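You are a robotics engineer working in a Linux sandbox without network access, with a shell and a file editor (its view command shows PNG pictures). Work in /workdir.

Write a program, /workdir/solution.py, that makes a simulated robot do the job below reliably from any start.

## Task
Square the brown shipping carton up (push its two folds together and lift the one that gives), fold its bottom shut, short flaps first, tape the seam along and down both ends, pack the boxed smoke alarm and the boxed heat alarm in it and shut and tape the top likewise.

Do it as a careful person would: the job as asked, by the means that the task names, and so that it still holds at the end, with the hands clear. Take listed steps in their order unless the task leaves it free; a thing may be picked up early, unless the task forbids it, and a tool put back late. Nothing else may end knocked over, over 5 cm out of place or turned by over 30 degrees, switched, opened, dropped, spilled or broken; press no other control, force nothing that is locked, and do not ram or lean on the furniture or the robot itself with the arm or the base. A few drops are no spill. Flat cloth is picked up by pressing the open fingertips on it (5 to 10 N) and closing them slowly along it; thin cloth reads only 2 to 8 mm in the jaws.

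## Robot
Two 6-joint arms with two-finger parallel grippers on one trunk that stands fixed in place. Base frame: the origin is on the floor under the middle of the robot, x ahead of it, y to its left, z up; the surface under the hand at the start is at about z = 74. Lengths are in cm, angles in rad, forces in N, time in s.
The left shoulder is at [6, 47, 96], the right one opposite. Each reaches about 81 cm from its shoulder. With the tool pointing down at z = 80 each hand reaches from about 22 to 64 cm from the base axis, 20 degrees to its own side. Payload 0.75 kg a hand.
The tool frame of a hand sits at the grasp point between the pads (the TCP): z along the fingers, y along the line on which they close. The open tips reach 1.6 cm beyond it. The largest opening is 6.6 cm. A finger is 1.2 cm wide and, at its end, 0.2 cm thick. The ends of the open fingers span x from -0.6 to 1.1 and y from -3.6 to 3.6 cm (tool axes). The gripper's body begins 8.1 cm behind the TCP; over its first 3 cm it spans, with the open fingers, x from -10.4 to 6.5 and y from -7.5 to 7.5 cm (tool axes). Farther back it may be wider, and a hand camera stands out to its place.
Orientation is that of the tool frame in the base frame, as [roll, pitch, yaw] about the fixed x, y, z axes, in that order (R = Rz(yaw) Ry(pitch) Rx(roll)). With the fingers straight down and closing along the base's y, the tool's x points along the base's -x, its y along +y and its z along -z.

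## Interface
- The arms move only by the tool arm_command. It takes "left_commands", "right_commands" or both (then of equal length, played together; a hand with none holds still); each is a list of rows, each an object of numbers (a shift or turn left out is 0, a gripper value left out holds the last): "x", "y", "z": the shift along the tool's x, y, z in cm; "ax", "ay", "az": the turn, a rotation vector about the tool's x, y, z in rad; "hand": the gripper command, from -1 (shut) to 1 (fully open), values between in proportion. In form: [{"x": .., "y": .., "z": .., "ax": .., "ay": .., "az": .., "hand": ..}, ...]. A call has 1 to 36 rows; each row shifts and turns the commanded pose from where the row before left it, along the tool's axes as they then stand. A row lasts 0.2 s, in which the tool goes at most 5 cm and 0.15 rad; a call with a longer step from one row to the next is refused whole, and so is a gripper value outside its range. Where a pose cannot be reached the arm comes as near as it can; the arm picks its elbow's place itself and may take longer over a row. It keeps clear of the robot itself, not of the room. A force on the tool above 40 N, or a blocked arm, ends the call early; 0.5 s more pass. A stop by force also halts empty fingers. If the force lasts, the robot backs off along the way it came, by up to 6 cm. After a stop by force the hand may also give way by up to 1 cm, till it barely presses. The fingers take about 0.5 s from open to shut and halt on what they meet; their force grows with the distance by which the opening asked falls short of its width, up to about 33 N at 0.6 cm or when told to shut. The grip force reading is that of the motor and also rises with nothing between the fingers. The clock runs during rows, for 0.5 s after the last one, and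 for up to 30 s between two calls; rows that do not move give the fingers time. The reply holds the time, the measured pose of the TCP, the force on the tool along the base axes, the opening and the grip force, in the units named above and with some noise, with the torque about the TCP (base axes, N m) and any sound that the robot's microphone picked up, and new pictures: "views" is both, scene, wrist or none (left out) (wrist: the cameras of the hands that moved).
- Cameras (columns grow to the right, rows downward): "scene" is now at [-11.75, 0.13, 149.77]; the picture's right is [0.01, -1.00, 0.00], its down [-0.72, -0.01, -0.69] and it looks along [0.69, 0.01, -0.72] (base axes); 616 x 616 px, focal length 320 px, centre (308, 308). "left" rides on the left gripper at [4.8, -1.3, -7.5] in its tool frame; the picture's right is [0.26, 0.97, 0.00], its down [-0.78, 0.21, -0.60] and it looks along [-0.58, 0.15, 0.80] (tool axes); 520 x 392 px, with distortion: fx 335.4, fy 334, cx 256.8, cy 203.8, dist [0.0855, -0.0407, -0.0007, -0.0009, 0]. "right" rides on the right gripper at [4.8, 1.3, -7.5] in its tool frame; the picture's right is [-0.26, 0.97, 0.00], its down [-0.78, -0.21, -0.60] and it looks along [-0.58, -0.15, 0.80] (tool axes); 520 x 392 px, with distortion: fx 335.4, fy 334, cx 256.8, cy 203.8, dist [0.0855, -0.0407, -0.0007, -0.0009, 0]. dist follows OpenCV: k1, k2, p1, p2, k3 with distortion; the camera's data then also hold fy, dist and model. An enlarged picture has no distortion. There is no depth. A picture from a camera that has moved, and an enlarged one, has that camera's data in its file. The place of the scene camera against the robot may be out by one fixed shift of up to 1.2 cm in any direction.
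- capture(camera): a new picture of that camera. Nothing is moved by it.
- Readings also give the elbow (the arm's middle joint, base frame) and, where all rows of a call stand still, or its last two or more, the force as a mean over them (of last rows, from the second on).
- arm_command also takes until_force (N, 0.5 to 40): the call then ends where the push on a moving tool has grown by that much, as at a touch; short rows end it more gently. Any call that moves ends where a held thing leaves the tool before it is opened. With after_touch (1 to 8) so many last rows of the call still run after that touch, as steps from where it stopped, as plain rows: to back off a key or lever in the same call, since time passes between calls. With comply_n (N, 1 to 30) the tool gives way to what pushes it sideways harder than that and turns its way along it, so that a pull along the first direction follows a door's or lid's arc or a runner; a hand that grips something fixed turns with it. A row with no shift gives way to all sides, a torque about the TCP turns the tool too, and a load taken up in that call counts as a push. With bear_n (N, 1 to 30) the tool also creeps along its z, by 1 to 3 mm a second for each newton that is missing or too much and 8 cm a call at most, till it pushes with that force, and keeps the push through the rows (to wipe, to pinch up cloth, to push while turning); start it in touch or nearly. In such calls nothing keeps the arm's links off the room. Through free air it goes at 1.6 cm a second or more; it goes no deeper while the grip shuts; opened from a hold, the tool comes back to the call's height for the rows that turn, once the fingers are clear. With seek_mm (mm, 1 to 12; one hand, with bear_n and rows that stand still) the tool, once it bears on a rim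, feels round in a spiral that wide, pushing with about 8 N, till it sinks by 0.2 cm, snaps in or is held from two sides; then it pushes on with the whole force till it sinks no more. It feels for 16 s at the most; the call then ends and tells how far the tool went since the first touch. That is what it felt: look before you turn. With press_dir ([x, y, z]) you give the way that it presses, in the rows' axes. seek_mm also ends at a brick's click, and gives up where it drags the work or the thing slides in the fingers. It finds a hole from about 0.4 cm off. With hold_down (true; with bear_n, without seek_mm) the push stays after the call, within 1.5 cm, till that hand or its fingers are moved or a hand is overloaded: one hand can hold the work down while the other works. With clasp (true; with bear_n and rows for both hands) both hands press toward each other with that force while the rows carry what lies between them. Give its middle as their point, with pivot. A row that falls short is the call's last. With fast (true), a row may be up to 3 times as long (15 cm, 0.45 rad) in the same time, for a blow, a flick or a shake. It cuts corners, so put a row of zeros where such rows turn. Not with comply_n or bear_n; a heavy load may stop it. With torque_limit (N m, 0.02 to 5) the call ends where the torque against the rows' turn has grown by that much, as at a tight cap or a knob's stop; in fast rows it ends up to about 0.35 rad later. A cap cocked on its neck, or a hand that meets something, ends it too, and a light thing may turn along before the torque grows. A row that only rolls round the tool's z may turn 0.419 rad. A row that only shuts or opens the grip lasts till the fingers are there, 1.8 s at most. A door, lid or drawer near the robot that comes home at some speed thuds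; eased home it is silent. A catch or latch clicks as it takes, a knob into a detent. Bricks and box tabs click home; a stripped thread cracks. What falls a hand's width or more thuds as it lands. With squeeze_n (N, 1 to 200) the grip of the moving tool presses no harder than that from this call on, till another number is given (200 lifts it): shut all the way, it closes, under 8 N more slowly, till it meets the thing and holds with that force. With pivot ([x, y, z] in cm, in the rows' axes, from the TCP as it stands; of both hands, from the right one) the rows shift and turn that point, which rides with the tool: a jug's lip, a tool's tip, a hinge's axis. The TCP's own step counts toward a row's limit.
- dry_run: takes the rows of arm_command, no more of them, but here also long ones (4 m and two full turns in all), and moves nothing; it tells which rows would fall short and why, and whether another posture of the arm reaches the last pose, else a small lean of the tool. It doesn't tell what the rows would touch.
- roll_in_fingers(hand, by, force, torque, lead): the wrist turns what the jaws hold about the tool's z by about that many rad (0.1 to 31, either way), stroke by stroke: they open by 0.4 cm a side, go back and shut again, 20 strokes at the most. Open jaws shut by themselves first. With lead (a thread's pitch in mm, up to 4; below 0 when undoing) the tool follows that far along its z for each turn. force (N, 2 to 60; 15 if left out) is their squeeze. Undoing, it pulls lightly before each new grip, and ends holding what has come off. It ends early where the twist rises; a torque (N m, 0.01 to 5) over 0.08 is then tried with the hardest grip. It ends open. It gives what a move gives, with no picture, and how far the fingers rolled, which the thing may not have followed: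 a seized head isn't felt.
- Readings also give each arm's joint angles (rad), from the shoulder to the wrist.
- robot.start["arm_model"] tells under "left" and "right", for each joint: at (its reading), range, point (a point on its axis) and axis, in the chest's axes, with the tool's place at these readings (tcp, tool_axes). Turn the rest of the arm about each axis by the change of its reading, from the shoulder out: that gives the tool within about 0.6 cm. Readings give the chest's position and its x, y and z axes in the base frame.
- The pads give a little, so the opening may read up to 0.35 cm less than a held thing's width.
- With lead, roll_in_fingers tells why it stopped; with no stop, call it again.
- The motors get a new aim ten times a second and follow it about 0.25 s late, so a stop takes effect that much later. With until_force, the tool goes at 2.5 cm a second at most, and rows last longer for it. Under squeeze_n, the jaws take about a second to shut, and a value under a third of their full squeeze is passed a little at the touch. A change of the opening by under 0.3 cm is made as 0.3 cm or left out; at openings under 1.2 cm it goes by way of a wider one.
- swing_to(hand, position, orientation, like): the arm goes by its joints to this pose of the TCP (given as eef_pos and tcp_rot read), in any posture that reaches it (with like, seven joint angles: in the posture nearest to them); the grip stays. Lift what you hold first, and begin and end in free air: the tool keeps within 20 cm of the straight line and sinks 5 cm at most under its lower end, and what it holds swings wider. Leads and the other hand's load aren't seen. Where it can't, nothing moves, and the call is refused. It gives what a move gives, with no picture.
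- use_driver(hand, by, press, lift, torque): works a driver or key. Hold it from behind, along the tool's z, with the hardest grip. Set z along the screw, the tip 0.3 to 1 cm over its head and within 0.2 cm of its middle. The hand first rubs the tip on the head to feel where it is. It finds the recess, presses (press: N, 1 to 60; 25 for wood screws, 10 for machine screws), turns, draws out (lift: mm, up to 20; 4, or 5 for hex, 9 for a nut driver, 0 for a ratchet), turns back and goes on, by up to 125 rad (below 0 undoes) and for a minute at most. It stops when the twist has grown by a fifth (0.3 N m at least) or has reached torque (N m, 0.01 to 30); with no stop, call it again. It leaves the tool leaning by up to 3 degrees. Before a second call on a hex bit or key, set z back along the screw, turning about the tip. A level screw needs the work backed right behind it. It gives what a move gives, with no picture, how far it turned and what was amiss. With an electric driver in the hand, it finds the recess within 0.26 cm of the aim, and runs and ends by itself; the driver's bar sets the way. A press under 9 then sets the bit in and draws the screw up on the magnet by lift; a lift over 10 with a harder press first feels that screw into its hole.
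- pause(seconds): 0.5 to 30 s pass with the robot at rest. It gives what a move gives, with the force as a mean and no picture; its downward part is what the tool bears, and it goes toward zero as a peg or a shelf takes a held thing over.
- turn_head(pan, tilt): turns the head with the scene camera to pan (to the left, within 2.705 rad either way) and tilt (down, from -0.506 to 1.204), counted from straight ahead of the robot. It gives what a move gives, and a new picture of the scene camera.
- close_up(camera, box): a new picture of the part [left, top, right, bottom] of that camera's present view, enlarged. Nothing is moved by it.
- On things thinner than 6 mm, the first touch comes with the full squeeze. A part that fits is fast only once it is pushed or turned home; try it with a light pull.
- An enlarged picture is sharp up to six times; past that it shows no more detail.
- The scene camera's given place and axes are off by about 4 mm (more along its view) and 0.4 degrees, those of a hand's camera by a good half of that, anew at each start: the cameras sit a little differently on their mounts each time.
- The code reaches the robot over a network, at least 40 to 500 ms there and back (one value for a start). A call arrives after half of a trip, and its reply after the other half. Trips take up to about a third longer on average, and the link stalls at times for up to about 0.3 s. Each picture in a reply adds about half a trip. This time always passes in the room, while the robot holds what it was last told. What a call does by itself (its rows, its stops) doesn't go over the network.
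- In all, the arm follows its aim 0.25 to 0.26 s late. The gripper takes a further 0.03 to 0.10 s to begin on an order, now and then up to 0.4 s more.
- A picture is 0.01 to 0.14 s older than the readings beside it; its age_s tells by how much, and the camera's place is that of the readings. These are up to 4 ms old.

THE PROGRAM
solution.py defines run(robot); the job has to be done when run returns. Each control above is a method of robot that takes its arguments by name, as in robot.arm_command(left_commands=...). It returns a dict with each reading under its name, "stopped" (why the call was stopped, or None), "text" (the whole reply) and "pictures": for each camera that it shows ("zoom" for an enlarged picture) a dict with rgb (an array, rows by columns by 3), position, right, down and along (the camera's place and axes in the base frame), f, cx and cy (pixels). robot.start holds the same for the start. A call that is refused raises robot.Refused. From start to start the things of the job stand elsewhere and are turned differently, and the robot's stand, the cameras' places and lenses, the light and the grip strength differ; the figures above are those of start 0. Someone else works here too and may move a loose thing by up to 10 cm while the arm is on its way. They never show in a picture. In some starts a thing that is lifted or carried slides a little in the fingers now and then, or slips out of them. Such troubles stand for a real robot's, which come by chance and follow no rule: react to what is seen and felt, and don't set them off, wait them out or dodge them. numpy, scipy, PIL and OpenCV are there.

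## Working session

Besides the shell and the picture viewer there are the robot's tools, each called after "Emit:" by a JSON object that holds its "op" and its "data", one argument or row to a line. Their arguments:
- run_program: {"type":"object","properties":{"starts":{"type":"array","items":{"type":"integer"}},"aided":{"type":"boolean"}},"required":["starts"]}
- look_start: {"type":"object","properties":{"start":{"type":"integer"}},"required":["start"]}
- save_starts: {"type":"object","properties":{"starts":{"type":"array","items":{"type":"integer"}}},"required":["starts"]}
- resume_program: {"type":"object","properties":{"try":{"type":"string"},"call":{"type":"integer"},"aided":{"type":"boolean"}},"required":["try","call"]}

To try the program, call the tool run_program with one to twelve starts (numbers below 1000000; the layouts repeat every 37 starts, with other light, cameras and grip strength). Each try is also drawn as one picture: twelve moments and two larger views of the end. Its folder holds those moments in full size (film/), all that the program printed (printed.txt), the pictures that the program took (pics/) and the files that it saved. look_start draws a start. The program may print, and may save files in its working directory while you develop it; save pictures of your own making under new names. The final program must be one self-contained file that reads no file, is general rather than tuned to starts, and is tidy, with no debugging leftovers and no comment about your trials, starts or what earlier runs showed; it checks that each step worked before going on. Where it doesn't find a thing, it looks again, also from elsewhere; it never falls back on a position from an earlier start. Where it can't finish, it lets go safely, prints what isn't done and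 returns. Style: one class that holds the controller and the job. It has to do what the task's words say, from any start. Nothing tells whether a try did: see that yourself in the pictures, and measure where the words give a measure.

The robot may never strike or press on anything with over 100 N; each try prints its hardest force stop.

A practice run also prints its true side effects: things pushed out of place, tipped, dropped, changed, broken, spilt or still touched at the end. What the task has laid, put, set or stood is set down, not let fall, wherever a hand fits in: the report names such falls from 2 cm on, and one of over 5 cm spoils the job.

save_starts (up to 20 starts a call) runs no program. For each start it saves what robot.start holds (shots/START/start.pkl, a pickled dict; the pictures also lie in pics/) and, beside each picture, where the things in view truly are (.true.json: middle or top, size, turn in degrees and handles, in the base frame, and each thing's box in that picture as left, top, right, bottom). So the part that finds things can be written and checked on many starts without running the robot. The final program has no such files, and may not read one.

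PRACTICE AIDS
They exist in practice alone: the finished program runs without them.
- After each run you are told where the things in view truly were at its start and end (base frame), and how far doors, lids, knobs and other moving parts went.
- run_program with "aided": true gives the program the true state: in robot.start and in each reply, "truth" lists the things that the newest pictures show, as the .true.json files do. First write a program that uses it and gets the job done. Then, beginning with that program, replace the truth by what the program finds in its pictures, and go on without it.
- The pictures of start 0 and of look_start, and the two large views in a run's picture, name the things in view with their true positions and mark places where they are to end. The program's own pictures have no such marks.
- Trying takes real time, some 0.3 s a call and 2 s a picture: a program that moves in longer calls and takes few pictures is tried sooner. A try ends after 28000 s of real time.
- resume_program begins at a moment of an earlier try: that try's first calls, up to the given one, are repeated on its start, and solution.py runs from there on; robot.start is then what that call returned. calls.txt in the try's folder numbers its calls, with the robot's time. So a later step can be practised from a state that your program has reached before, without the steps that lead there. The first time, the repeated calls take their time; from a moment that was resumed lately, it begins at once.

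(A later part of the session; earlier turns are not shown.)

```bash
cd /workdir && cat src/b_vision.py src/c_motion.py
```

```text
# ---------------------------------------------------------------------------- seeing
# A shape is a function of the camera's place in the thing's own frame. It gives, for each
# colour, the convex solids of that colour as sets of points.

def cuboid(xs, ys, zs):
    return np.array(list(product(xs, ys, zs)), float)


SHUT_FINGERS = np.vstack([cuboid((-0.35, 0.35), (-0.1, 0.1), [1.6]), cuboid((-1.5, 1.5), (-1.35, 1.35), [-1.5])])

SEEN_TIP = vec(0, 0, 1.25)  # where a picture shows them to end
CAMERA_PLAY = vec(0.8, 0.8, 0.8, 0.006, 0.006, 0.006)  # how far the camera may be off (cm, rad) ...
JOINT_PLAY = np.radians([0.5, 0.3, 0.4, 2, 2, 2])  # ... and the joints
# Where the fingertips are shown: x, distance to either side, z, lean and forward lean.
POSTURES = ((28, 30, 102, 0, 10), (26, 14, 94, 0, 25), (34, 12, 96, 0, 15), (36, 6, 92, 45, -5),
            (38, 8, 94, 50, -15), (26, 6, 98, 60, 20), (26, 26, 102, 60, 25), (38, 28, 92, 40, 35),
            (36, 30, 94, 35, -20), (26, 30, 102, 25, -10))


def box_shape(colour):
    x, y, z = BOX / vec(2, 2, 1)

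    def shape(eye):
        sides = [cuboid([end], (-y, y), (0, z)) for end in (-x, x) if eye[0] / end > 1]
        return {colour: [cuboid((-x, x), (-y, y), (z - 2.2, z))] + sides}
    return shape


def cylinder(x, y, radius, zs):
    return np.array([(x + radius * cos(a), y + radius * sin(a), z) for z in zs for a in range(0, 360, 15)])


def gun_shape(eye):
    handle = np.array([(x, -1.69 + 1.2 * cos(a), 2.9 + 1.8 * sin(a)) for x in (-15.35, -2.2) for a in range(0, 360, 30)])
    roll, roller = cylinder(3.8, 0.92, 5.35, (0.55, 5.35)), cylinder(*GUN_ROLLER[:2], 1.1, (0.55, 5.35))
    edge_on = abs(unit(eye)[2]) < 0.3
    return {"red": [handle], "roll": [np.vstack([roll, roller]) if edge_on else roll]}


def tube_shape(eye, angle):
    """The carton lying on a long wall, its short walls at that angle; flat, it has its middle at the origin."""
    angle = np.clip(angle, 0, 135)
    wall, out = WIDTH * vec(cos(angle), sin(angle)), BOARD * vec(-sin(angle), cos(angle))
    left, right, lift = vec(0, BOARD), vec(LENGTH, BOARD), vec(0, BOARD)
    section = [left - lift, right - lift, right - out, right + wall - out,
               right + wall + lift, left + wall + lift, left + wall + out, left + out]
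    return {"card": [np.array([(x, FLAT / 2 - across, z) for across, z in section for x in (-TUBE / 2, TUBE / 2)])]}


def carton_shape(hinges, is_open):
    """The standing carton; its walls may be a little out of square, and its open long flaps bent."""
    def shape(eye, shear=0.0, bend=0.0):
        points = cuboid((-FLANK, FLANK), (-END, END), (TABLE - hinges, 1.2 * BOARD))
        if is_open:
            rim = FLANK - FLAP * sin(bend - 4)
            points = np.vstack([points, cuboid((-rim, rim), (BOARD - END, END - BOARD), [BOARD + FLAP * cos(bend - 4)])])
        return {"card": [points @ np.array([[1, sin(shear), 0], [0, 1, 0], [0, 0, 1]])]}
    return shape


def tints(rgb):
    """Brightness, redness and yellowness of each pixel; shadows change only the first."""
    red, green, blue = cv2.split(np.log(cv2.GaussianBlur(rgb.astype(np.float32), (0, 0), 0.9) + 4))
    return np.dstack([np.maximum(red, blue), red - green, green - blue])


class View:
    """A picture of the scene camera, whose place and axes are put right by `correction`."""

    def __init__(self, picture, correction, table_tint=np.zeros(3)):
        self.picture, self.tint = picture, tints(picture["rgb"]) - table_tint.astype(np.float32)
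        self.correct(correction)
        light, red, yellow = cv2.split(self.tint)
        grey = np.clip(-5 * (red + yellow + 0.1), 0, 1) * (red > -0.35)
        doubt = 1 - grey * np.clip(0.1 - light, 0.6, 0.9)  # grey may be the robot, in front of the thing
        deck = self.mask([cuboid((0, DECK_EDGE), (-70, 70), [DECK])], 0, light.shape[::-1])

        def evidence(excess):
            excess = np.clip(excess, -1, 1)
            return np.where(excess < 0, excess * doubt, excess)

        is_red, is_tape = (red - 0.6 * yellow - 0.3) / 0.15, np.minimum(yellow - 0.22, red - 0.15) / 0.06
        self.evidence = {"card": np.maximum(evidence((red + 0.6 * yellow - 0.06) / 0.03), deck - 1.0), "red": evidence(is_red),
                         "blue": evidence((-red - 0.38) / 0.1), "tape": evidence(is_tape),
                         "roll": evidence(np.maximum(is_red, is_tape)), "dark": np.clip(np.minimum(-5 * (light + 0.95), 8 * (red + 0.4)), -1, 1)}

    def correct(self, correction):
        self.position = self.picture["position"] + correction[:3]
        self.axes = turn(correction[3:]) @ np.array([self.picture[axis] for axis in ("right", "down", "along")])

    def pixels(self, points):
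        seen = (points - self.position) @ self.axes.T
        return self.picture["f"] * seen[..., :2] / seen[..., 2:] + vec(self.picture["cx"], self.picture["cy"])

    def scale(self, point):
        """Pixels to the centimetre at that point."""
        return self.picture["f"] / ((point - self.position) @ self.axes[2])

    def sample(self, layer, points):
        columns, rows = np.clip(self.pixels(points), 0, vec(*layer.shape[1::-1]) - 1).astype(int).T
        return layer[rows, columns]

    def mask(self, solids, corner, size):
        mask = np.zeros(size[::-1], np.uint8)
        for solid in solids:
            outline = cv2.convexHull(np.round(16 * (self.pixels(solid) - corner - 0.5)).astype(np.int32))
            cv2.fillConvexPoly(mask, outline, 1, shift=4)
        return mask

    def cover(self, shape, place, *form):
        """The evidence within a shape's outline, in square centimetres and as a share of it."""
        total, area, rot = 0.0, 1.0, place.rot
        for colour, solids in shape(place.local(self.position), *form).items():
            layer, solids = self.evidence[colour], [place.origin + solid @ rot.T for solid in solids]
            pixels = self.pixels(np.vstack(solids))
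            low = np.clip(pixels.min(axis=0).astype(int) - 1, 0, np.array(layer.shape[::-1]) - 1)
            high = np.clip(pixels.max(axis=0).astype(int) + 2, low + 1, layer.shape[::-1])
            mask = self.mask(solids, low, high - low)
            total += float((layer[low[1]:high[1], low[0]:high[0]] * mask).sum())
            area += cv2.countNonZero(mask)
        return total / self.scale(place.origin) ** 2, total / area

    def climb(self, shape, posed, count):
        """The values near zero at which `posed` puts the shape over the most evidence."""
        values = np.zeros(count)
        for size in (2, -0.6, 0.3):
            simplex = values + size * np.eye(count + 1, count, -1)
            values = minimize(lambda values: -self.cover(shape, *posed(values))[0], values, method="Nelder-Mead",
                              options={"initial_simplex": simplex, "xatol": 0.03, "fatol": 0.3}).x
        return values

    def fit(self, shape, guess, *form):
        """The best place near the guess and the best form, and their share of evidence."""
        def posed(values):
            return (Place(guess.at(*values[:2], 0), guess.yaw + 4 * values[2]), *(form + 4 * values[3:]))

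        best = posed(self.climb(shape, posed, 3 + len(form)))
        return (*best, self.cover(shape, *best)[1])

    def fit_grasp(self, shape, pose, grasp):
        """How a thing sits between pads that close along its y, and the share of evidence."""
        def slid(values):
            return Aim(grasp.pos + vec(values[0], 0, values[1]), ry(3 * values[2]) @ grasp.rot)

        best = slid(self.climb(shape, lambda values: [Frame.held(pose, slid(values))], 3))
        return best, self.cover(shape, Frame.held(pose, best))[1]

    def search(self, shape, spots, yaws, forms):
        """The likeliest place and form of a shape whose first solid is over one of the spots."""
        guesses = []
        for form in forms:
            colour, solids = next(iter(shape(UP, *form).items()))
            middle = solids[0].mean(axis=0)
            layer = cv2.dilate(self.evidence[colour], np.ones((5, 5)))
            guesses += [(Place(spot - rz(yaw) @ (middle * vec(1, 1, 0)), yaw), *form) for yaw in yaws
                        for spot in spots[self.sample(layer, spots + middle[2] * UP) > 0.5]]
        guesses = sorted(guesses, key=lambda guess: -self.cover(shape, *guess)[0])[:5]
        fits = [self.fit(shape, *guess)[:-1] for guess in guesses]
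        return max(fits, key=lambda fit: self.cover(shape, *fit)[0], default=None)

    def fingertips(self, pose):
        """The pixel at which the tips of a hand's shut fingers are seen, and how clearly."""
        tip = pose.pos + pose.rot @ TIP
        radius, reach = (int(size * self.scale(tip)) for size in (1.6, 3.5))
        corner = self.pixels(tip).astype(int) - radius
        disc = cv2.circle(np.zeros((2 * radius + 1,) * 2, np.float32), (radius, radius), radius, 1, -1)
        fingers = self.mask([pose.pos + SHUT_FINGERS @ pose.rot.T], corner, disc.shape)
        template = disc * (fingers - fingers[disc > 0].mean()).astype(np.float32)
        window = cv2.getRectSubPix(self.evidence["dark"], (2 * (radius + reach) + 1,) * 2,
                                   tuple(map(float, corner + radius)))
        _, match, _, found = cv2.minMaxLoc(cv2.matchTemplate(window, template, cv2.TM_CCORR))
        return self.pixels(tip) + found - reach, match / np.abs(template).sum()


class CartonPacker:
    """The controller of both arms, and the job."""

    def __init__(self, robot):
        self.robot = robot
        self.reply = robot.start
        self.aim, self.commanded, self.loaded, self.heading, self.trim = {}, {}, {}, {}, {}
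        self.jaw = {hand: None for hand in SIDE}
        self.correction = np.zeros(6)  # of the scene camera: a shift and a turn
        self.offset = {hand: np.zeros(6) for hand in SIDE}  # of the joints, from what they read
        self.table_tint = np.zeros(3)
        self.overview = None
        self.gripping, self.put_back = None, None  # the hand that has a box or the gun, and how to be rid of it
        self.carton = None
        self.gun_home, self.gun_grasp = None, GUN_GRASP
        self.rises = cycle((0.78, 0.68, 0.86, 0.6))  # heights at which to try the right fold
        self.heard = []
        for hand in SIDE:
            self.restart_from(hand, self.reading(hand))

    # ------------------------------------------------------------------------ motion

    def reading(self, hand):
        rot = Rotation.from_euler("xyz", self.reply[hand + "_tcp_rot"]).as_matrix()
        return Aim(np.array(self.reply[hand + "_eef_pos"], float), rot)

    def measured(self, hand):
        return offset_pose(hand, self.reading(hand), self.offset[hand])

    def tool_point(self, hand, tip):
        pose = self.measured(hand)
        return pose.pos + pose.rot @ tip

    def miss(self, hand):
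        """How far the hand reads off its aim."""
        return self.measured(hand).pos - self.aim[hand].pos

    def opening(self, hand):
        return self.reply[hand + "_gripper_width"]

    def restart_from(self, hand, pose):
        self.commanded[hand], self.aim[hand] = pose, offset_pose(hand, pose, self.offset[hand])
        self.loaded[hand] = inverse(hand, pose.pos, pose.rot) + self.offset[hand]
        self.heading[hand], self.trim[hand] = np.zeros(6), np.zeros(6)

    def command_for(self, hand, aim):
        """The pose to command so that the soft, sticky joints come to rest at the aim."""
        q = inverse(hand, aim.pos, aim.rot)
        pos, rot, jacobian = forward(hand, q)
        if np.linalg.norm(pos - aim.pos) > 1.5:
            raise Trouble(f"the {hand} hand cannot reach {aim.pos.round()}")
        lever = jacobian.T @ np.r_[UP, np.cross(-0.1 * rot[:, 2], UP)]
        loaded = q + (jacobian.T @ aim.wrench + SAG * lever) / STIFFNESS
        self.heading[hand] = np.clip(self.heading[hand] + (loaded - self.loaded[hand]) / 0.002, -1, 1)
        self.loaded[hand] = loaded
        friction = FRICTION + SHOULDER_FRICTION * abs(lever[1]) * np.eye(6)[1]
        q = loaded + friction * self.heading[hand] + self.trim[hand] - self.offset[hand]
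        low = JOINT_LOW + vec(0, 0, 0.22, 0, -0.1, 0)
        return Aim(*forward(hand, np.clip(q, low + 0.01, JOINT_HIGH - 0.01))[:2], aim.jaw)

    def play(self, steps):
        """Runs one row per aim; `steps` has a list of equal length for each moving hand."""
        hands = list(steps)
        poses, sources = [[self.commanded[hand] for hand in hands]], []
        for index, aims in enumerate(zip(*steps.values())):
            before, after = poses[-1], [self.command_for(hand, aim) for hand, aim in zip(hands, aims)]
            parts = max(a.steps_to(b, 4.9, 0.145) for a, b in zip(before, after))
            poses += [[a.toward(b, (i + 1) / parts) for a, b in zip(before, after)] for i in range(parts)]
            sources += [index] * parts
        for first in range(0, len(sources), 36):
            chunk = poses[first:first + 37]
            self.reply = self.robot.arm_command(**{
                hand + "_commands": [self.row(hand, a[i], b[i]) for a, b in zip(chunk, chunk[1:])]
                for i, hand in enumerate(hands)})
            self.heard += re.findall("rip|snap", "".join(re.findall("heard:.*", self.reply["text"])))
            if self.reply["stopped"] or "out of reach" in self.reply["text"]:
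                row = re.search(r"row (\d+)", self.reply["stopped"] or "")
                done = sources[min(first + int(row.group(1)), len(sources) - 1)] if row else 0
                rest = {hand: aims[done:] for hand, aims in steps.items()}
                return self.after_stop(rest)
            self.commanded.update(zip(hands, chunk[-1]))
        self.aim.update({hand: aims[-1] for hand, aims in steps.items()})

    def after_stop(self, rest):
        """Goes on if the jaws merely lost touch with something that they were pushing."""
        reason, aims = self.reply["stopped"], dict(self.aim)
        for hand in SIDE if reason else rest:
            self.restart_from(hand, self.reading(hand))
            self.jaw[hand] = None
        if not reason or "left the tool" not in reason:
            raise Trouble(reason or "a pose was out of reach")
        if self.gripping and f"({self.gripping} hand)" in reason:
            self.gripping = None
            raise Trouble("a thing slipped out of the fingers")
        count = len(next(iter(rest.values())))
        self.play({hand: rest.get(hand, [aims[hand]] * count) for hand in SIDE})

    def row(self, hand, before, after):
        values = np.r_[(after.pos - before.pos) @ before.rot, rotvec(before.rot.T @ after.rot)]
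        row = dict(zip(("x", "y", "z", "ax", "ay", "az"), values.tolist()))
        if after.jaw is not None and after.jaw != self.jaw[hand]:
            self.jaw[hand] = after.jaw
            row["hand"] = 2 * after.jaw / OPEN - 1
        return row

    def move(self, speed=3.0, **ways):
        """Takes hands in straight lines, side by side, through an aim or a list of aims each."""
        ways = {hand: [self.aim[hand]] + (way if isinstance(way, list) else [way]) for hand, way in ways.items()}
        steps = {hand: [] for hand in ways}
        for leg in range(1, min(map(len, ways.values()))):
            count = max(way[leg - 1].steps_to(way[leg], speed, 0.04 + 0.03 * speed) for way in ways.values())
            for hand, way in ways.items():
                steps[hand] += [way[leg - 1].toward(way[leg], (i + 1) / count) for i in range(count)]
        self.play(steps)

    def move_both(self, pairs, speed=3.0):
        self.move(speed, **{hand: [pair[hand] for pair in pairs] for hand in pairs[0]})

    def travel(self, **goals):
        """Takes hands by their joints to far poses, never lower than the line from start to goal."""
        ends = {hand: [inverse(hand, aim.pos, aim.rot) for aim in (self.aim[hand], goal)]
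                for hand, goal in goals.items()}
        count = 2 + int(max((np.abs(b - a) * vec(15, 13, 11, 8, 8, 7.5)).max() for a, b in ends.values()))
        outline, shares, steps = hand_outline(OPEN), np.linspace(0, 1, count + 1), {}
        for hand, (start, end) in ends.items():
            poses = [forward(hand, start + share * (end - start))[:2] for share in shares]
            lows = np.array([pos[2] + (outline @ rot[2]).min() for pos, rot in poses])
            lifts = np.maximum(lows[0] + shares * (lows[-1] - lows[0]) - lows, 0)
            steps[hand] = [self.aim[hand].toward(goals[hand], share)._replace(pos=pos + lift * UP, rot=rot)
                           for share, (pos, rot), lift in zip(shares, poses, lifts)][1:]
        self.play(steps)

    def settle(self, *hands, tolerance=0.15, tries=3):
        """Trims the commands until hands in free air read what they are aimed at."""
        for _ in range(tries):
            off = [hand for hand in hands if np.linalg.norm(self.miss(hand)) > tolerance]
            if not off:
                return
            for hand in off:
                aim, pose = self.aim[hand], self.measured(hand)
                error = inverse(hand, aim.pos, aim.rot) - inverse(hand, pose.pos, pose.rot)
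                self.trim[hand] = np.clip(self.trim[hand] + 0.8 * error, -0.04, 0.04)
                self.heading[hand] = np.where(np.abs(error) > 0.0015, np.sign(error), self.heading[hand])
            self.play({hand: [self.aim[hand]] for hand in off})

    def felt(self, hand):
        """The force on the hand beyond the one it is aimed to exert, judged by how its joints are bent."""
        aim, pose = self.aim[hand], self.measured(hand)
        q = inverse(hand, pose.pos, pose.rot)
        bent = q - inverse(hand, aim.pos, aim.rot)
        return np.linalg.lstsq(forward(hand, q)[2][:3].T / STIFFNESS[:, None], bent, rcond=None)[0]

    def touch_down(self, *hands):
        """Lowers hands until they rest on something, and aims them at where they rest."""
        for _ in range(16):
            free = [hand for hand in hands if self.felt(hand)[2] < 5 and self.miss(hand)[2] < 0.45]
            if not free:
                self.aim.update({hand: self.aim[hand].shifted(self.miss(hand)[2] * UP) for hand in hands})
                return
            self.move(0.11, **{hand: self.aim[hand].shifted(-0.2 * UP) for hand in free})
        raise Trouble("a hand found nothing to rest on")

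    def grip(self, hand, width, put_back):
        self.play({hand: [self.aim[hand]._replace(jaw=0)] * 3})
        if abs(self.opening(hand) - width) > 0.6:
            raise Trouble(f"the {hand} hand missed what it was to take")
        self.gripping, self.put_back = hand, put_back

    def release(self, hand, jaw=OPEN):
        self.gripping = None
        self.play({hand: [self.aim[hand]._replace(jaw=jaw)] * 3})

    def lift(self, height, *hands):
        """Takes the push off and then raises hands straight up from where they are."""
        relaxed = {hand: self.aim[hand].slack()._replace(pos=self.measured(hand).pos) for hand in hands}
        self.move(2.0, **{hand: [aim, aim.shifted(height * UP)] for hand, aim in relaxed.items()})

    def swing(self, hand, pose):
        """Takes a hand in free air to a pose by the robot's own means, after which its command is known exactly."""
        joints = np.insert(inverse(hand, pose.pos, pose.rot) * JOINT_SIGN[hand], 2, 0)
        self.reply = self.robot.swing_to(hand=hand, position=pose.pos.tolist(), like=joints.tolist(),
                                         orientation=Rotation.from_matrix(pose.rot).as_euler("xyz").tolist())
        self.restart_from(hand, pose)

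    def go_home(self, *hands):
        for hand in hands:
            self.trim[hand] = np.zeros(6)
        self.travel(**{hand: HOME[hand] for hand in hands})

    def clear_hands(self):
        """Puts back what is held, lets go of all else and takes both hands out of the way."""
        if self.gripping and self.opening(self.gripping) > 1:
            with suppress(Trouble):
                self.lift(3, self.gripping)
                self.put_back()
        for hand in SIDE:
            self.release(hand, min(self.opening(hand) + 2.5, OPEN))
            pose = self.measured(hand)
            for shift in (0, -3 * pose.rot[:, 2], -3 * pose.rot[:, 2] + max(106 - pose.pos[2], 0) * UP):
                with suppress(Trouble):
                    self.move(2.0, **{hand: pose.shifted(shift)})
            try:
                self.go_home(hand)
            except Trouble:
                self.swing(hand, HOME[hand])

    def persist(self, action, *args, tries=4):
        """Does something that begins by looking, and begins it again if it goes wrong."""
        for _ in range(tries - 1):
            try:
                return action(*args)
            except Trouble as trouble:
                self.note("retry", action.__name__, trouble, loud=True)
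                self.clear_hands()
        return action(*args)
```

```bash
cd /workdir && cat src/d_see.py src/z_dev.py build.py ed.py lg.py
```

```text
    # ------------------------------------------------------------------------ looking

    def look(self, centre=None, size=0):
        """The scene, or so many centimetres all round a point of it."""
        if centre is None or self.overview is None:
            picture = self.robot.capture(camera="scene")["pictures"]["scene"]
            self.overview = View(picture, self.correction, self.table_tint)
        if centre is None:
            return self.overview
        limit = vec(*self.overview.tint.shape[1::-1])
        half = min(size * self.overview.scale(centre), limit.min() / 2)
        middle = np.clip(self.overview.pixels(centre), half, limit - half)
        box = np.r_[middle - half, middle + half].astype(int).tolist()
        return View(self.robot.close_up(camera="scene", box=box)["pictures"]["zoom"], self.correction, self.table_tint)

    def look_at(self, shape, place, *form):
        points = np.vstack(sum(shape(UP, *form).values(), []))
        low, high = points.min(axis=0), points.max(axis=0)
        return self.look(place.at(*(low + high) / 2), np.linalg.norm(high - low) / 2 + 7)

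    def face(self, pan=0.0, tilt=1.1):
        self.reply = self.robot.turn_head(pan=pan, tilt=tilt)
        self.overview = View(self.reply["pictures"]["scene"], self.correction, self.table_tint)

    def edge_on(self, hand, point, lean, forward_lean):
        """Shut fingertips at that point, turned so that the scene camera sees their sharp outline."""
        along = leaning(hand, lean, 0, forward_lean)[:, 2]
        closing = unit(np.cross(along, point - self.overview.position))
        return Aim.touching(point, np.column_stack([np.cross(closing, along), closing, along]), TIP, 0)

    def sight_fingertips(self):
        """Shows the fingertips to the scene camera in many postures; gives the clear sightings."""
        sightings = []
        for x, spread, z, *leans in POSTURES:
            middle = vec(x, -8, z)
            self.travel(**{hand: self.edge_on(hand, middle + vec(0, side * spread, 0), *leans)
                           for hand, side in SIDE.items()})
            view = self.look(middle, spread + 8)
            for hand in SIDE:
                pixel, match = view.fingertips(self.reading(hand))
                self.note("tip", hand, self.tool_point(hand, TIP), (pixel - view.pixels(self.tool_point(hand, TIP))) / view.scale(middle), match)
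                if match > 0.75:
                    sightings.append((hand, self.reading(hand), view, pixel))
        self.go_home(*SIDE)
        return sightings

    def calibrate(self):
        """Learns the table's colour, how the camera sits and how far the joints stand from what they read."""
        self.face()
        tint = self.overview.sample(self.overview.tint, cuboid(range(28, 54), range(-70, 10), [TABLE]))
        tint = tint[tint[:, 2] > 0.6 * np.percentile(tint[:, 2], 60)]
        self.table_tint = np.median(tint[tint[:, 1] < np.percentile(tint[:, 1], 20) + 0.03], axis=0)

        def misses(values):
            self.correction = values[:6] * CAMERA_PLAY
            self.offset = dict(zip(SIDE, values[6:].reshape(2, 6) * JOINT_PLAY))
            for hand, reading, view, pixel in sightings:
                view.correct(self.correction)
                pose = offset_pose(hand, reading, self.offset[hand])
                tip = pose.pos + pose.rot @ SEEN_TIP
                yield (view.pixels(tip) - pixel) / view.scale(tip)

        def errors(values):
            spreads = np.ravel(list(misses(values))) / 0.12
            return np.r_[spreads / (1 + spreads ** 2 / 4) ** 0.25, values]

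        sightings = []
        for _ in range(3):
            self.offset = {hand: np.zeros(6) for hand in SIDE}
            sightings += self.sight_fingertips()
            for limit in (1.0, 0.5, 0.5):
                values = least_squares(errors, np.zeros(18)).x
                sightings = [seen for seen, miss in zip(sightings, list(misses(values))) if np.hypot(*miss) < limit]
            self.note("calibrated", len(sightings), self.correction * np.repeat([1, 57.3], 3), *[57.3 * o for o in self.offset.values()], np.std(list(misses(values))))
            if all(sum(seen[0] == hand for seen in sightings) >= 7 for hand in SIDE):
                self.overview = None
                return
        raise Trouble("the fingertips were not seen clearly")

    def find(self, name, shape, spots, yaws, forms=((),), guess=None):
        """Looks for a thing where it is expected, then all over, then with the head turned; gives place and form."""
        for gaze in ((), (), (0.35, 0.95), (-0.45, 0.95)):
            if gaze:
                self.face(*gaze)
            guess = guess or self.look().search(shape, spots, yaws, forms)
            *found, share = self.look_at(shape, *guess).fit(shape, *guess) if guess else [0]
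            if gaze:
                self.face()
            self.note("seen", name, *found[:1], share, *found[1:])
            if share > 0.3 and found[0].distance(guess[0]) < 5:
                return found
            guess = None
        raise Trouble(f"the {name} was not found")

    def confirm(self, name, shape, place):
        """Checks that a thing is where it was found, as far as the hands next to it let that be seen."""
        view = self.look_at(shape, place)
        best = view.fit(shape, place)[0]
        (area, share), (best_area, _) = view.cover(shape, place), view.cover(shape, best)
        self.note("still", place, best, area, best_area, share)
        if share < 0.05 or best_area > min(1.1 * area + 2, area + 25) and best.distance(place) > 0.5:
            raise Trouble(f"the {name} has been moved")

    def find_box(self, name):
        spots = np.vstack([cuboid(range(-14, 18, 2), range(-24, 24, 2), [DECK]),
                           cuboid(range(20, 72, 2), range(-44, 42, 2), [TABLE])])
        return self.find(name, box_shape(BOXES[name]), spots, range(0, 180, 30))[0]

    def find_gun(self):
        spots = cuboid(range(20, 64, 2), range(-80, -28, 2), [TABLE])
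        return self.find("tape gun", gun_shape, spots, range(-180, 180, 20))[0]

    def find_tube(self, guess=None):
        """The place of the lying carton, and the angle of its short walls."""
        spots = cuboid(range(24, 60, 4), range(-44, 24, 4), [TABLE])
        tube, angle = self.find("lying carton", tube_shape, spots, range(-45, 46, 15), [[2], [25], [55], [88]], guess)
        return tube, np.clip(angle, 0, 135)

    def find_carton(self, end, is_open=False):
        spots = cuboid(range(22, 60, 3), range(-36, 20, 3), [HINGES[end]])
        place, form = self.carton._replace(origin=np.r_[self.carton.origin[:2], HINGES[end]]), np.zeros(1 + is_open)
        self.carton = self.find("carton", carton_shape(HINGES[end], is_open), spots, place.yaw + np.arange(-45, 46, 15),
                                [form], (place, *form))[0]
        return self.carton

# ============================================================================ DEV
import sys, base64, json, pickle, time, traceback
np.set_printoptions(precision=2, suppress=True, linewidth=170)
STATE, FIRST, LAST, NOTES, LOUD = None, 0, 99, True, False
#CONFIG


def fmt(x):
    if isinstance(x, Place): return '(%.1f %.1f %.1f|%.0f)' % (*x.origin, x.yaw)
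    if isinstance(x, (float, np.floating)): return '%.2f' % x
    return str(x)


def log(*a, loud=False):
    s = ' '.join(map(fmt, a)); open('log.txt', 'a').write(s + '\n')
    if loud or LOUD: print(s)


class Counting:
    def __init__(self, robot, n):
        self._r, self.n, self.start, self.Refused, self.heard, self.T, self.pic = robot, n, robot.start, robot.Refused, [], {}, None

    def __getattr__(self, name):
        def call(**kw):
            self.n += 1
            r = getattr(self._r, name)(**kw)
            if r.get('pictures'):
                self.pic = next(iter(r['pictures'].values())); self.truth = r.get('truth') or []
                self.T = {t['name'].replace('brown shipping carton ', ''): t for t in self.truth}
            for l in r['text'].split('\n'):
                if l.startswith('heard'):
                    self.heard.append(l[7:])
                    if set(l[7:].replace(',', ' ').split()) - {'rip', 'snap'}: log('  HEARD', self.n, l[:100], loud=True)
                elif name not in ('dry_run', 'capture', 'close_up', 'turn_head') and not l.startswith(('hardest', 'stops so', 'time', 'left_', 'right_', 'chest', 'head', 'left joints', 'right joints', 'truth')) and l.strip():
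                    log('  TEXT', self.n, l[:110], loud='left the tool' not in l)
            return r
        return call


def true_place(T, name, guess):
    if name in BOXES:
        t = T['boxed ' + name]; return Place(vec(*t['centre'][:2], t['foot_top_z'][0]), guess.yaw + wrap(t['yaw'] - guess.yaw, 180))
    if name == 'tape gun':
        t = T['red tape gun']; return Place(vec(*t['centre'][:2], TABLE), t['yaw'])
    if name == 'carton': return true_carton(T, guess)
    t = T['inside']; p = Place(vec(*t['top'][:2], TABLE), t['yaw'] + 90)
    return Place(p.at(5.7, -8.5, 0), p.yaw)


class Dev(CartonPacker):
    def save(self, tag, **more):
        cam, name = self.robot.pic, 'g%03d_%s' % (self.robot.n, tag.replace(' ', '_'))
        cv2.imwrite(name + '.png', cam['rgb'][:, :, ::-1])
        json.dump({k: (v.tolist() if hasattr(v, 'tolist') else v) for k, v in cam.items() if k != 'rgb'} | {'truth': self.robot.truth, 'corr': self.correction.tolist(), 'tint': self.table_tint.tolist(), 'read': {k: v for k, v in self.reply.items() if k.startswith(('left', 'right'))}} | more, open(name + '.json', 'w'))

    def state(self):
        T = self.robot.T; g = lambda n, k='now': T.get(n, {}).get(k)
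        try: c = fmt(true_carton(T, self.carton))
        except Exception: c = ''
        r = lambda x: '-' if x is None else '%.0f' % x
        if 'back wall' in T and 'left wall' in T and abs(g('left wall', 'centre')[2] - 88.9) > 0.5 and (g('left bottom flap') or 0) < 5: c += ' %s %s' % (np.array(g('left wall', 'centre')), np.array(g('back wall', 'centre')))
        return f"| {c} wall {r(g('left wall'))} B {' '.join(r(g(n + ' bottom flap')) for n in ('left', 'right', 'front', 'back'))} T {' '.join(r(g(n + ' top flap')) for n in ('left', 'right', 'front', 'back'))}" + self.gun_state()

    def gun_state(self):
        t = self.robot.T.get('red tape gun')
        if not t or t['centre'][2] < 82 or 'handles' not in t: return ''
        try: K = true_carton(self.robot.T, self.carton)
        except Exception: return ''
        c, h = K.local(np.array(t['centre']))[0], K.local(np.array(t['handles'][0]))[0]
        return ' gun x %.1f tilt %s' % (c + (c - h) * 1.5, t.get('tilt'))

    def note(self, tag, *a, loud=False):
        s = ''
        if tag == 'seen':
            if isinstance(a[1], Place):
                self.save(a[0], place=[*a[1].origin, a[1].yaw])
                try:
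                    t = true_place(self.robot.T, a[0], a[1]); e = (a[1].origin - t.origin)[:2]; s = 'ERR %.2f %.2f %.1f' % (*e, wrap(a[1].yaw - t.yaw))
                    if a[0] in ('carton', 'lying carton'): s += ' ' + self.state()
                except Exception: pass
        elif tag == 'tip': self.save(tag)
        elif tag == 'still': self.save(tag, place=[*a[0].origin, a[0].yaw])
        elif tag not in ('roll', 'calibrated') and not tag.startswith('q ') and (NOTES is True or any(tag.startswith(n) for n in NOTES) or tag in ('end', 'failed', 'retry')):
            self.look(self.carton.origin if self.carton else vec(38, -10, 80), 30); self.save(tag); s = self.state()
        log(self.robot.n, tag, *a, ' '.join(self.robot.heard), s, loud=loud); self.robot.heard.clear()

    def checkpoint(self, tag):
        st = {k: v for k, v in self.__dict__.items() if k not in ('robot', 'reply', 'overview', 'put_back', 'gun_rest', 'rises')}
        plain = lambda v: ({'_t': type(v).__name__, 'v': tuple(v)} if isinstance(v, (Aim, Place)) else {k: plain(x) for k, x in v.items()} if isinstance(v, dict) else v)
        open('cp_%03d_%s.b64' % (self.robot.n, tag.replace(' ', '_')), 'wb').write(base64.b64encode(pickle.dumps((self.robot.n, plain(st)))))
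        log('==', self.robot.n, 't=%.0f' % self.reply['time'], tag)


def true_carton(T, guess):
    yaws = [np.degrees(np.arctan2(t['axis'][1], t['axis'][0])) for n, t in T.items() if 'flap' in n and n[0] in 'fb']
    yaws = yaws or [np.degrees(np.arctan2(t['axis'][1], t['axis'][0])) + 90 for n, t in T.items() if 'flap' in n]
    yaw = guess.yaw + np.mean([wrap(y + 90 - guess.yaw, 180) for y in yaws])
    walls = {n: np.array(T[n]['centre']) for n in ('left wall', 'right wall', 'back wall', 'brown shipping carton') if n in T}
    for a, b in (('left wall', 'right wall'), ('back wall', 'brown shipping carton')):
        if a in walls and b in walls: return Place((walls[a] + walls[b]) / 2, yaw)
    cs = []
    for n, w in walls.items():
        d = rz(yaw) @ (vec(0, 12.17, 0) if n[0] in 'lr' else vec(8.67, 0, 0))
        cs.append(min((w + d, w - d), key=lambda c: np.linalg.norm((c - guess.origin)[:2])))
    return Place(np.mean(cs, axis=0), yaw)


def run(robot):
    n, st = pickle.loads(base64.b64decode(STATE)) if STATE else (0, {})
    job = Dev(Counting(robot, n))
    rich = lambda v: ({'Aim': Aim, 'Place': Place}[v['_t']](*v['v']) if '_t' in v else {k: rich(x) for k, x in v.items()}) if isinstance(v, dict) else v
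    job.__dict__.update(rich(st))
    if 'gun_rest' in st: job.gun_home = job.gun_rest
    try:
        if 'custom' in globals(): return custom(job)
        for i, (name, step) in enumerate(job.steps()):
            if FIRST <= i <= LAST:
                job.checkpoint('%d %s' % (i, name)); step()
        job.checkpoint('%d end' % (LAST + 1)); job.note('end', loud=True)
    except Exception:
        log('FAILED', repr(sys.exc_info()[1])[:200], [f'{f.name}:{f.lineno}' for f in traceback.extract_tb(sys.exc_info()[2])][1:], loud=True); job.note('failed', loud=True)
import sys,glob,re
# build.py final | build.py [first last] [cp=run:call] [truth=0] [notes=a,b] [x=file]
parts=''.join(open(f).read() for f in sorted(glob.glob('src/[a-f]_*.py')))
a=sys.argv[1:]
if a==['final']:
    parts=re.sub(r'\n *self\.(note|checkpoint)\(.*','',parts)
    open('solution.py','w').write(parts.rstrip()+'\n'); sys.exit()
o=dict(x.split('=') for x in a if '=' in x); n=[int(x) for x in a if '=' not in x]
cfg=''
if n: cfg+='FIRST,LAST=%d,%d\n'%tuple(n)
if 'cp' in o:
    r,c=o['cp'].split(':'); f=glob.glob('runs/%s*/cp_%03d_*'%(r,int(c)))[0]; print(f); cfg+='STATE=%r\n'%open(f).read()
if 'loud' in o: cfg+='LOUD=True\n'
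if 'notes' in o: cfg+='NOTES=%r\n'%[x for x in o['notes'].split(',') if x]
open('solution.py','w').write(parts+open('src/z_dev.py').read().replace('#CONFIG',cfg)+(open(o['x']).read() if 'x' in o else ''))
def sub(f,a,b,n=1):
    f='src/'+f+'.py'; s=open(f).read(); assert a in s,(f,a); open(f,'w').write(s.replace(a,b,n))
def between(f,a,b,new):
    f='src/'+f+'.py'; s=open(f).read(); i=s.index(a); j=s.index(b,i+1) if b else len(s); open(f,'w').write(s[:i]+new+s[j:])
import sys,glob,re
# lg.py RUN [regex] : the lines of each start's log that match
for f in sorted(glob.glob('runs/%s_*/log.txt'%sys.argv[1])):
    print('---',f.split('/')[1])
    for l in open(f):
        if re.search(sys.argv[2] if len(sys.argv)>2 else 'retry|FAILED|failed|HEARD|TEXT|end ',l): print(l.rstrip()[:int(sys.argv[3]) if len(sys.argv)>3 else 200])
```

```bash
cd /workdir && sed -n 1,300p src/e_job.py
```

```text
    # ------------------------------------------------------------------------ the boxes

    @staticmethod
    def on_box(place, grasp, height=0.0, jaw=0.0, weight=BOX_WEIGHT):
        """The aim for a grasp, which is given in the box's frame, with the box that high over the place."""
        return Aim(place.at(*grasp.pos) + height * UP, place.rot @ grasp.rot, jaw, np.r_[weight * UP, 0, 0, 0])

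    def plan_parking(self, box, others, slot):
        """The hand, the grasp and the place in the slot with which a box is moved most easily."""
        outline, best = hand_outline(OPEN), None
        for hand, yaw, lean, tilt in product(SIDE, (0, 180), range(-50, 51, 10), (0, -8, 8)):
            grasp = Aim(vec(0, 0, BOX[2] - 1.8), rz(yaw) @ rx(tilt) @ ry(lean) @ DOWN)
            aim = self.on_box(box, grasp)
            taking = joint_margin(hand, [aim, aim.shifted(12 * UP)])
            if taking < 0.1:
                continue
            points = aim.pos + outline @ aim.rot.T
            room = min([clearance(points, other, BOX) for other in others] + [points[:, 2].min() - TABLE])
            beyond = points[points[:, 2] < TABLE + 28, 0].max() - max(box.origin[0] + 4, 54)
            for place in (Place(slot, 90), Place(slot, -90)):
                margin = min(taking, joint_margin(hand, [self.on_box(place, grasp, h) for h in (0, 7)]))
                cost = (abs(lean) + 4 * abs(tilt) + 4 * max(beyond, 0) + 40 * max(1.5 - room, 0)
                        + 100 * max(0.4 - margin, 0))
                if margin > 0.1 and (best is None or cost < best[0]):
                    best = cost, hand, grasp, place
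        if best is None:
            raise Trouble("a box is out of reach")
        return best[1:]

    def take_box(self, name, box, hand, grasp):
        aim = self.on_box(box, grasp, 0, OPEN, 0)
        self.travel(**{hand: aim.shifted(9 * UP)})
        self.move(**{hand: aim.shifted(6 * UP)})
        self.settle(hand)
        self.confirm(name, box_shape(BOXES[name]), box)
        self.move(1.0, **{hand: aim})
        self.grip(hand, BOX[1] - 0.2, lambda: self.carry_box(hand, grasp, box, 14))

    def carry_box(self, hand, grasp, place, height):
        self.travel(**{hand: self.on_box(place, grasp, height)})
        self.set_down(hand, grasp, place)

    def set_down(self, hand, grasp, place):
        self.move(1.0, **{hand: self.on_box(place, grasp, 1.0)})
        self.settle(hand)
        self.move(0.5, **{hand: self.on_box(place, grasp, -0.3, weight=0)})
        self.release(hand)
        self.move(2.0, **{hand: self.on_box(place, grasp, 7, OPEN, 0)})

    def park_boxes(self):
        """Stands both boxes on the deck, out of the way of the work on the carton."""
        slots = [vec(-2, 0, DECK), vec(9, 0, DECK)]
        for _ in range(4):
            boxes = {name: self.find_box(name) for name in BOXES}
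            waiting = sorted((box.origin[0], name) for name, box in boxes.items() if box.origin[2] < DECK - 1)
            if not waiting:
                return
            name = waiting[0][1]
            box = boxes.pop(name)
            slot = max(slots, key=lambda slot: min(np.linalg.norm(slot - other.origin) for other in boxes.values()))
            hand, grasp, place = self.plan_parking(box, boxes.values(), slot)
            self.take_box(name, box, hand, grasp)
            self.move(2.0, **{hand: self.on_box(box, grasp, 12)})
            self.carry_box(hand, grasp, place, 3)
            self.go_home(hand)
        raise Trouble("the boxes could not be set aside")

    def pack_box(self, name, along, grasp):
        """Stands a box in the carton, that far along the seam from its middle."""
        self.find_carton("top", is_open=True)
        box = self.find_box(name)
        box = Place(box.origin, wrap(box.yaw - 90, 180) + 90)
        entry, place = (Place(np.r_[self.carton.at(0, y, 0)[:2], TABLE + 2 * BOARD], self.carton.yaw + 90)
                        for y in (min(0.7 * along, 0), along))
        self.take_box(name, box, "right", grasp)
        self.move(2.0, right=self.on_box(box, grasp, 14))
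        self.travel(right=self.on_box(entry, grasp, 22.7))
        self.move(1.5, right=[self.on_box(entry, grasp, 14), self.on_box(place, grasp, 12)])
        self.settle("right")
        self.note("over", self.tool_point("right", np.zeros(3)))
        self.set_down("right", grasp, place)
        self.move(right=self.on_box(entry, grasp, 18, OPEN, 0))
        self.go_home("right")

    def pack(self):
        self.persist(self.spread_long_flaps, "top")
        first, second = sorted(BOXES, key=lambda name: -self.find_box(name).origin[0])
        self.persist(self.pack_box, first, 5.7, Aim(vec(0, 0, BOX[2] - 1.5), rz(-90) @ leaning("right", 20)))
        self.persist(self.pack_box, second, -5.7, Aim(vec(1.7, 0, BOX[2] - 1.5), rz(-90) @ leaning("right", 0)))

    # ------------------------------------------------------------------------ squaring up

    def drag_flat(self, flat, angle, goal):
        """Slides the flat carton under the fingertips: of both hands, which turns it too, if both reach it."""
        def pressing(hand, place, height=0.0, press=0.0):
            drag = 0.4 * unit(goal.at(*spots[hand]) - flat.at(*spots[hand]) + 0.01)
            return Aim.touching(place.at(*spots[hand]) + height * UP, place.rot @ leaning(hand, 30), LOWER_CORNER,
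                                OPEN, press * (drag - UP))

        spots = {"left": (-2, 10, 1.3), "right": (-2, -12, 1.3)}
        reaching = [hand for hand in SIDE if joint_margin(hand, [pressing(hand, flat, h) for h in (0, 14)]) > 0.1]
        if len(reaching) < 2:
            spots = {hand: (-2, -1, 1.3) for hand in reaching}
        self.travel(**{hand: pressing(hand, flat, 14) for hand in spots})
        self.move(**{hand: pressing(hand, flat, 2.5 + WIDTH * sin(angle)) for hand in spots})
        self.confirm("carton", partial(tube_shape, angle=angle), flat)
        self.move(0.5, **{hand: pressing(hand, flat, 0.5) for hand in spots})
        self.touch_down(*spots)
        level = {hand: self.aim[hand].pos[2] - pressing(hand, flat).pos[2] for hand in spots}
        self.move_both([{hand: pressing(hand, flat.toward(goal, share), level[hand], 9) for hand in spots}
                        for share in np.linspace(0, 1, 5)], 1.2)
        self.lift(16, *spots)
        self.go_home(*spots)

    def lay_out(self):
        """Brings the carton, unless it is well open, to where both hands get at its folds."""
        goal = Place(vec(38, max(-12, self.find_gun().origin[1] + 37.5), TABLE), 0)
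        for _ in range(7):
            tube, angle = self.find_tube()
            if angle > 35 or tube.distance(goal) < 2 + angle / 4 and abs(tube.yaw) < 5 + angle / 4:
                return tube, angle
            self.drag_flat(tube, angle, goal)
        raise Trouble("the flat carton could not be laid out")

    @staticmethod
    def at_fold(hand, fold, across, height, force=(0, 0, 0), lean=27):
        """Shut fingertips that far from the left fold and over the table."""
        return Aim.touching(fold.at(0, -across, height), fold.rot @ leaning(hand, lean), UPPER_CORNER, 0,
                            fold.rot @ vec(*force))

    def flank(self, tube, angle):
        """Stands the fingertips on the table beside both folds; gives the place of the left ones."""
        def both(height):
            return {"left": self.at_fold("left", fold, -0.8, height), "right": self.at_fold("right", fold, FLAT + 2, height)}

        fold = Place(tube.at(0, FLAT / 2, 0), tube.yaw)
        self.travel(**both(16))
        self.move(2.0, **both(1.3))
        self.settle(*SIDE)
        self.confirm("carton", partial(tube_shape, angle=angle), tube)
        self.touch_down(*SIDE)
        return Place(fold.at(0, fold.local(self.tool_point("left", UPPER_CORNER))[1], 0), fold.yaw)

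    def break_open(self, fold, rise):
        """Pushes the folds together and lifts the right one; the tip meets it `rise` over the table."""
        def both(press, right):
            return {"left": self.at_fold("left", fold, 0, stop, press), "right": self.at_fold("right", fold, *right)}

        def tip(hand):
            return fold.local(self.tool_point(hand, UPPER_CORNER))[2]

        def swung(angle, radius, push=0):
            return both((0, -push / 2, -5), (LENGTH + radius * cos(angle), level + BOARD + radius * sin(angle),
                                             (0, push, 0), min(45, 20 + 0.7 * angle)))

        stop, level = tip("left"), tip("right") - 1.2 * sin(27)
        height = level + rise
        for _ in range(4):
            self.move(0.6, right=[self.at_fold("right", fold, FLAT + gap, height) for gap in (3.2, 1.4)])
            error = tip("right") - level - rise
            self.note("q approach", error)
            if abs(error) < 0.08:
                break
            height -= 0.8 * error
        self.move(0.6, right=self.at_fold("right", fold, FLAT, height, (0, 2, 0)))
        self.move(**both((0, -10, -6), (FLAT - 0.5, height, (0, 18, 0))))
        self.note("q pushed", stop, level, tip("left"), tip("right"))
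        self.move(0.4, right=self.at_fold("right", fold, FLAT - 0.6, level + 3.2, (0, 18, 0)))
        self.move_both([swung(20, 17, 8), swung(35, 16.5), swung(50, 16.3), swung(60, 16.3)], 1.0)
        self.note("swung", fold.local(self.tool_point("right", UPPER_CORNER)))
        self.move(1.5, right=[self.at_fold("right", fold, LENGTH + r * cos(a), r * sin(a), lean=45)
                              for a, r in ((48, 17.5), (35, 17.5), (22, 17.8), (14, 19), (18, 22))])

    @staticmethod
    def astride(fold, angle, jaw=2.6, back=0.0, push=0.0, press=0.0):
        """The right jaws astride the corner that was the right fold, with the walls at that angle."""
        lean = min(45, 90 - angle / 2)
        outward = vec(sin(angle), -cos(angle))
        along, closing = vec(-sin(lean), -cos(lean)), vec(-cos(lean), sin(lean))
        corner = vec(LENGTH, BOARD) + WIDTH * vec(cos(angle), sin(angle))
        face = corner + BOARD * outward
        if lean < 90 - angle:
            normal, offset = closing, closing @ face + jaw / 2
        else:
            normal, offset = outward, outward @ (face + closing * jaw / 2)
        tips = np.linalg.solve([vec(0, 1), normal], [corner[1] + BOARD - closing[1] * jaw / 2, offset])
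        across, height = tips - back * along
        return Aim.touching(fold.at(0, -across, height), fold.rot @ rx(lean) @ DOWN, TIP, jaw,
                            fold.rot @ vec(0, push, -press))

    def bend_square(self, fold, angle):
        """Swings the walls well past upright, so that they spring back to it.

        Up to upright the left hand keeps the carton from sliding, then the right one by pressing on it.
        """
        def swung(angles):
            return [self.astride(fold, a, push=np.interp(a, [angle, angle + 15, 50, 90], [0, 7, 7, 4])) for a in angles]

        self.travel(right=self.astride(fold, angle, back=9))
        self.move(1.0, right=self.astride(fold, angle))
        self.move(1.5, right=swung(np.linspace(angle, 60, 8)[1:]))
        self.note("bend 60", self.miss("right"), fold.local(self.tool_point("left", UPPER_CORNER)))
        self.move(left=self.at_fold("left", fold, 0, 0.9, (0, 0, -5), 49))
        self.move(1.0, right=swung(range(65, 86, 5)))
        self.note("bend 85", self.miss("right"), fold.local(self.tool_point("left", UPPER_CORNER)))
        fold = Place(fold.at(0, fold.local(self.tool_point("left", UPPER_CORNER))[1], 0), fold.yaw)
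        self.move(0.7, right=[self.astride(fold, 90, push=4)] + [self.astride(fold, 92, jaw, push=4) for jaw in (3.4, 4.2, 5)])
        self.note("bend open", self.miss("right"), fold.local(self.tool_point("left", UPPER_CORNER)))
        self.move(right=self.astride(fold, 92, 5, push=4, press=14))
        self.note("bend pressed", self.miss("right"), fold.local(self.tool_point("left", UPPER_CORNER)))
        self.move(left=[self.at_fold("left", fold, *point, lean=49) for point in ((-0.3, 1), (-4, 3), (-9, 25))])
        self.go_home("left")
        self.note("bend alone", self.miss("right"))
        self.move(1.5, right=[self.astride(fold, a, 5, press=np.interp(a, [95, 120], [14, 4])) for a in range(97, 138, 5)])
        self.note("bent", self.miss("right"))
        self.reply = self.robot.pause(seconds=3)
        self.move(1.5, right=[self.astride(fold, a, 5, press=2) for a in range(132, 86, -5)])
        self.lift(8, "right")
        self.go_home("right")

    def square_up(self):
        tube, angle = self.lay_out()
        if angle < 75:
            fold = self.flank(tube, angle)
            if angle < 6:
                self.break_open(fold, next(self.rises))
            self.lift(12, "right")
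            tube, angle = self.find_tube((tube, angle + 8))
            if angle < 6:
                raise Trouble("the carton did not open")
            self.bend_square(Place(tube.at(0, FLAT / 2, 0), tube.yaw), angle)
            tube, angle = self.find_tube((tube, 88))
        if abs(angle - 90) > 15:
            raise Trouble("the carton did not stay square")
        self.carton = Place(tube.at(0, WIDTH / 2 * (1 - cos(angle)), FLANK), tube.yaw)

    # ------------------------------------------------------------------------ turning the carton

    def tumble(self, start, goal, pitches, jaw):
        """Clasps the end walls at `start`, pitches the carton about the seam's line and sets it at `goal`."""
        def clasp(place, pitch, gap=0.0, push=0.0):
            return {hand: Aim.touching(place.at(0, side * (END + gap), 0), place.rot @ ry(pitch) @ leaning(hand, 75, 180),
                                       UPPER_CORNER, jaw, place.rot @ vec(0, -side * push, 0.04 * push))
                    for hand, side in SIDE.items()}

        first, last = pitches
        aloft = Place(np.r_[goal.origin[:2], TABLE + 19.5], goal.yaw)
        self.travel(**clasp(start.raised(16), first, 5))
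        self.move(2.0, **clasp(start, first, 3))
        self.settle(*SIDE)
        self.move_both([clasp(start, first), clasp(start, first, 0, 12), clasp(start.raised(3), first, 0, 12)], 1.0)
        self.move_both([clasp(aloft, pitch, 0, 12) for pitch in np.linspace(first, last, 1 + abs(last - first) // 5)], 1.5)
        self.note("aloft")
        self.move_both([clasp(goal.raised(1), last, 0, 12), clasp(goal.raised(-0.3), last, 0, 12)], 1.0)
        self.move_both([clasp(goal, last), clasp(goal, last, 3)], 1.0)
        self.move(**clasp(goal.raised(16), last, 6))
        self.go_home(*SIDE)

    def stand_up(self):
        """Stands the lying tube on end, its bottom flaps up."""
        self.tumble(self.carton, Place(vec(37.5, -5, TABLE + TUBE / 2), 0), (-90, 0), OPEN)
        self.carton = Place(vec(37.5, -5, HINGES["bottom"]), 0)

    def turn_over(self):
        self.find_carton("bottom")
        self.tumble(self.carton.raised(-8.7), Place(vec(37.5, -5, TABLE + 9.3), 0), (90, -90), 4.4)
        self.carton = Place(vec(37.5, -5, HINGES["top"]), 0)

    @staticmethod
    def at_corners(place, gap=0.0, push=0.0):
        """Each hand's open fingertips either side of one of two opposite corners."""
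        twist, aims = 24, {}
        for hand, side in SIDE.items():
            middle = side * vec(FLANK + gap - OPEN / 2 * cos(twist), END + gap - OPEN / 2 * sin(twist), 0)
            aims[hand] = Aim.touching(place.at(*middle) - 2.2 * UP, place.rot @ rz(-twist) @ leaning(hand, 26),
                                      UPPER_CORNER, OPEN, -push * place.rot @ unit(middle * vec(0.5, 1, 0)))
        return aims

    def slide(self, goal, end):
        """Slides and turns the carton on the table."""
        for _ in range(6):
            start = self.find_carton(end)
            if start.distance(goal) < 1.5 and abs(start.yaw - goal.yaw) < 4:
                return
            self.travel(**self.at_corners(start.raised(4), 2))
            self.move(2.0, **self.at_corners(start, 1.5))
            self.confirm("carton", carton_shape(HINGES[end], False), start)
            shares = np.linspace(0, 1, 2 + int(abs(goal.yaw - start.yaw) / 5))
            self.move(1.0, **self.at_corners(start))
            self.move_both([self.at_corners(start.toward(goal, share), 0, 3) for share in shares], 1.2)
            self.note("slide moved", *[goal.local(self.tool_point(hand, UPPER_CORNER)) for hand in SIDE])
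            self.move_both([self.at_corners(goal), self.at_corners(goal, 1.5)], 1.0)
            self.carton = goal
            self.move(**self.at_corners(self.carton.raised(4), 2))
            self.go_home(*SIDE)
        raise Trouble("the carton could not be turned on the table")

    # ------------------------------------------------------------------------ folding
```

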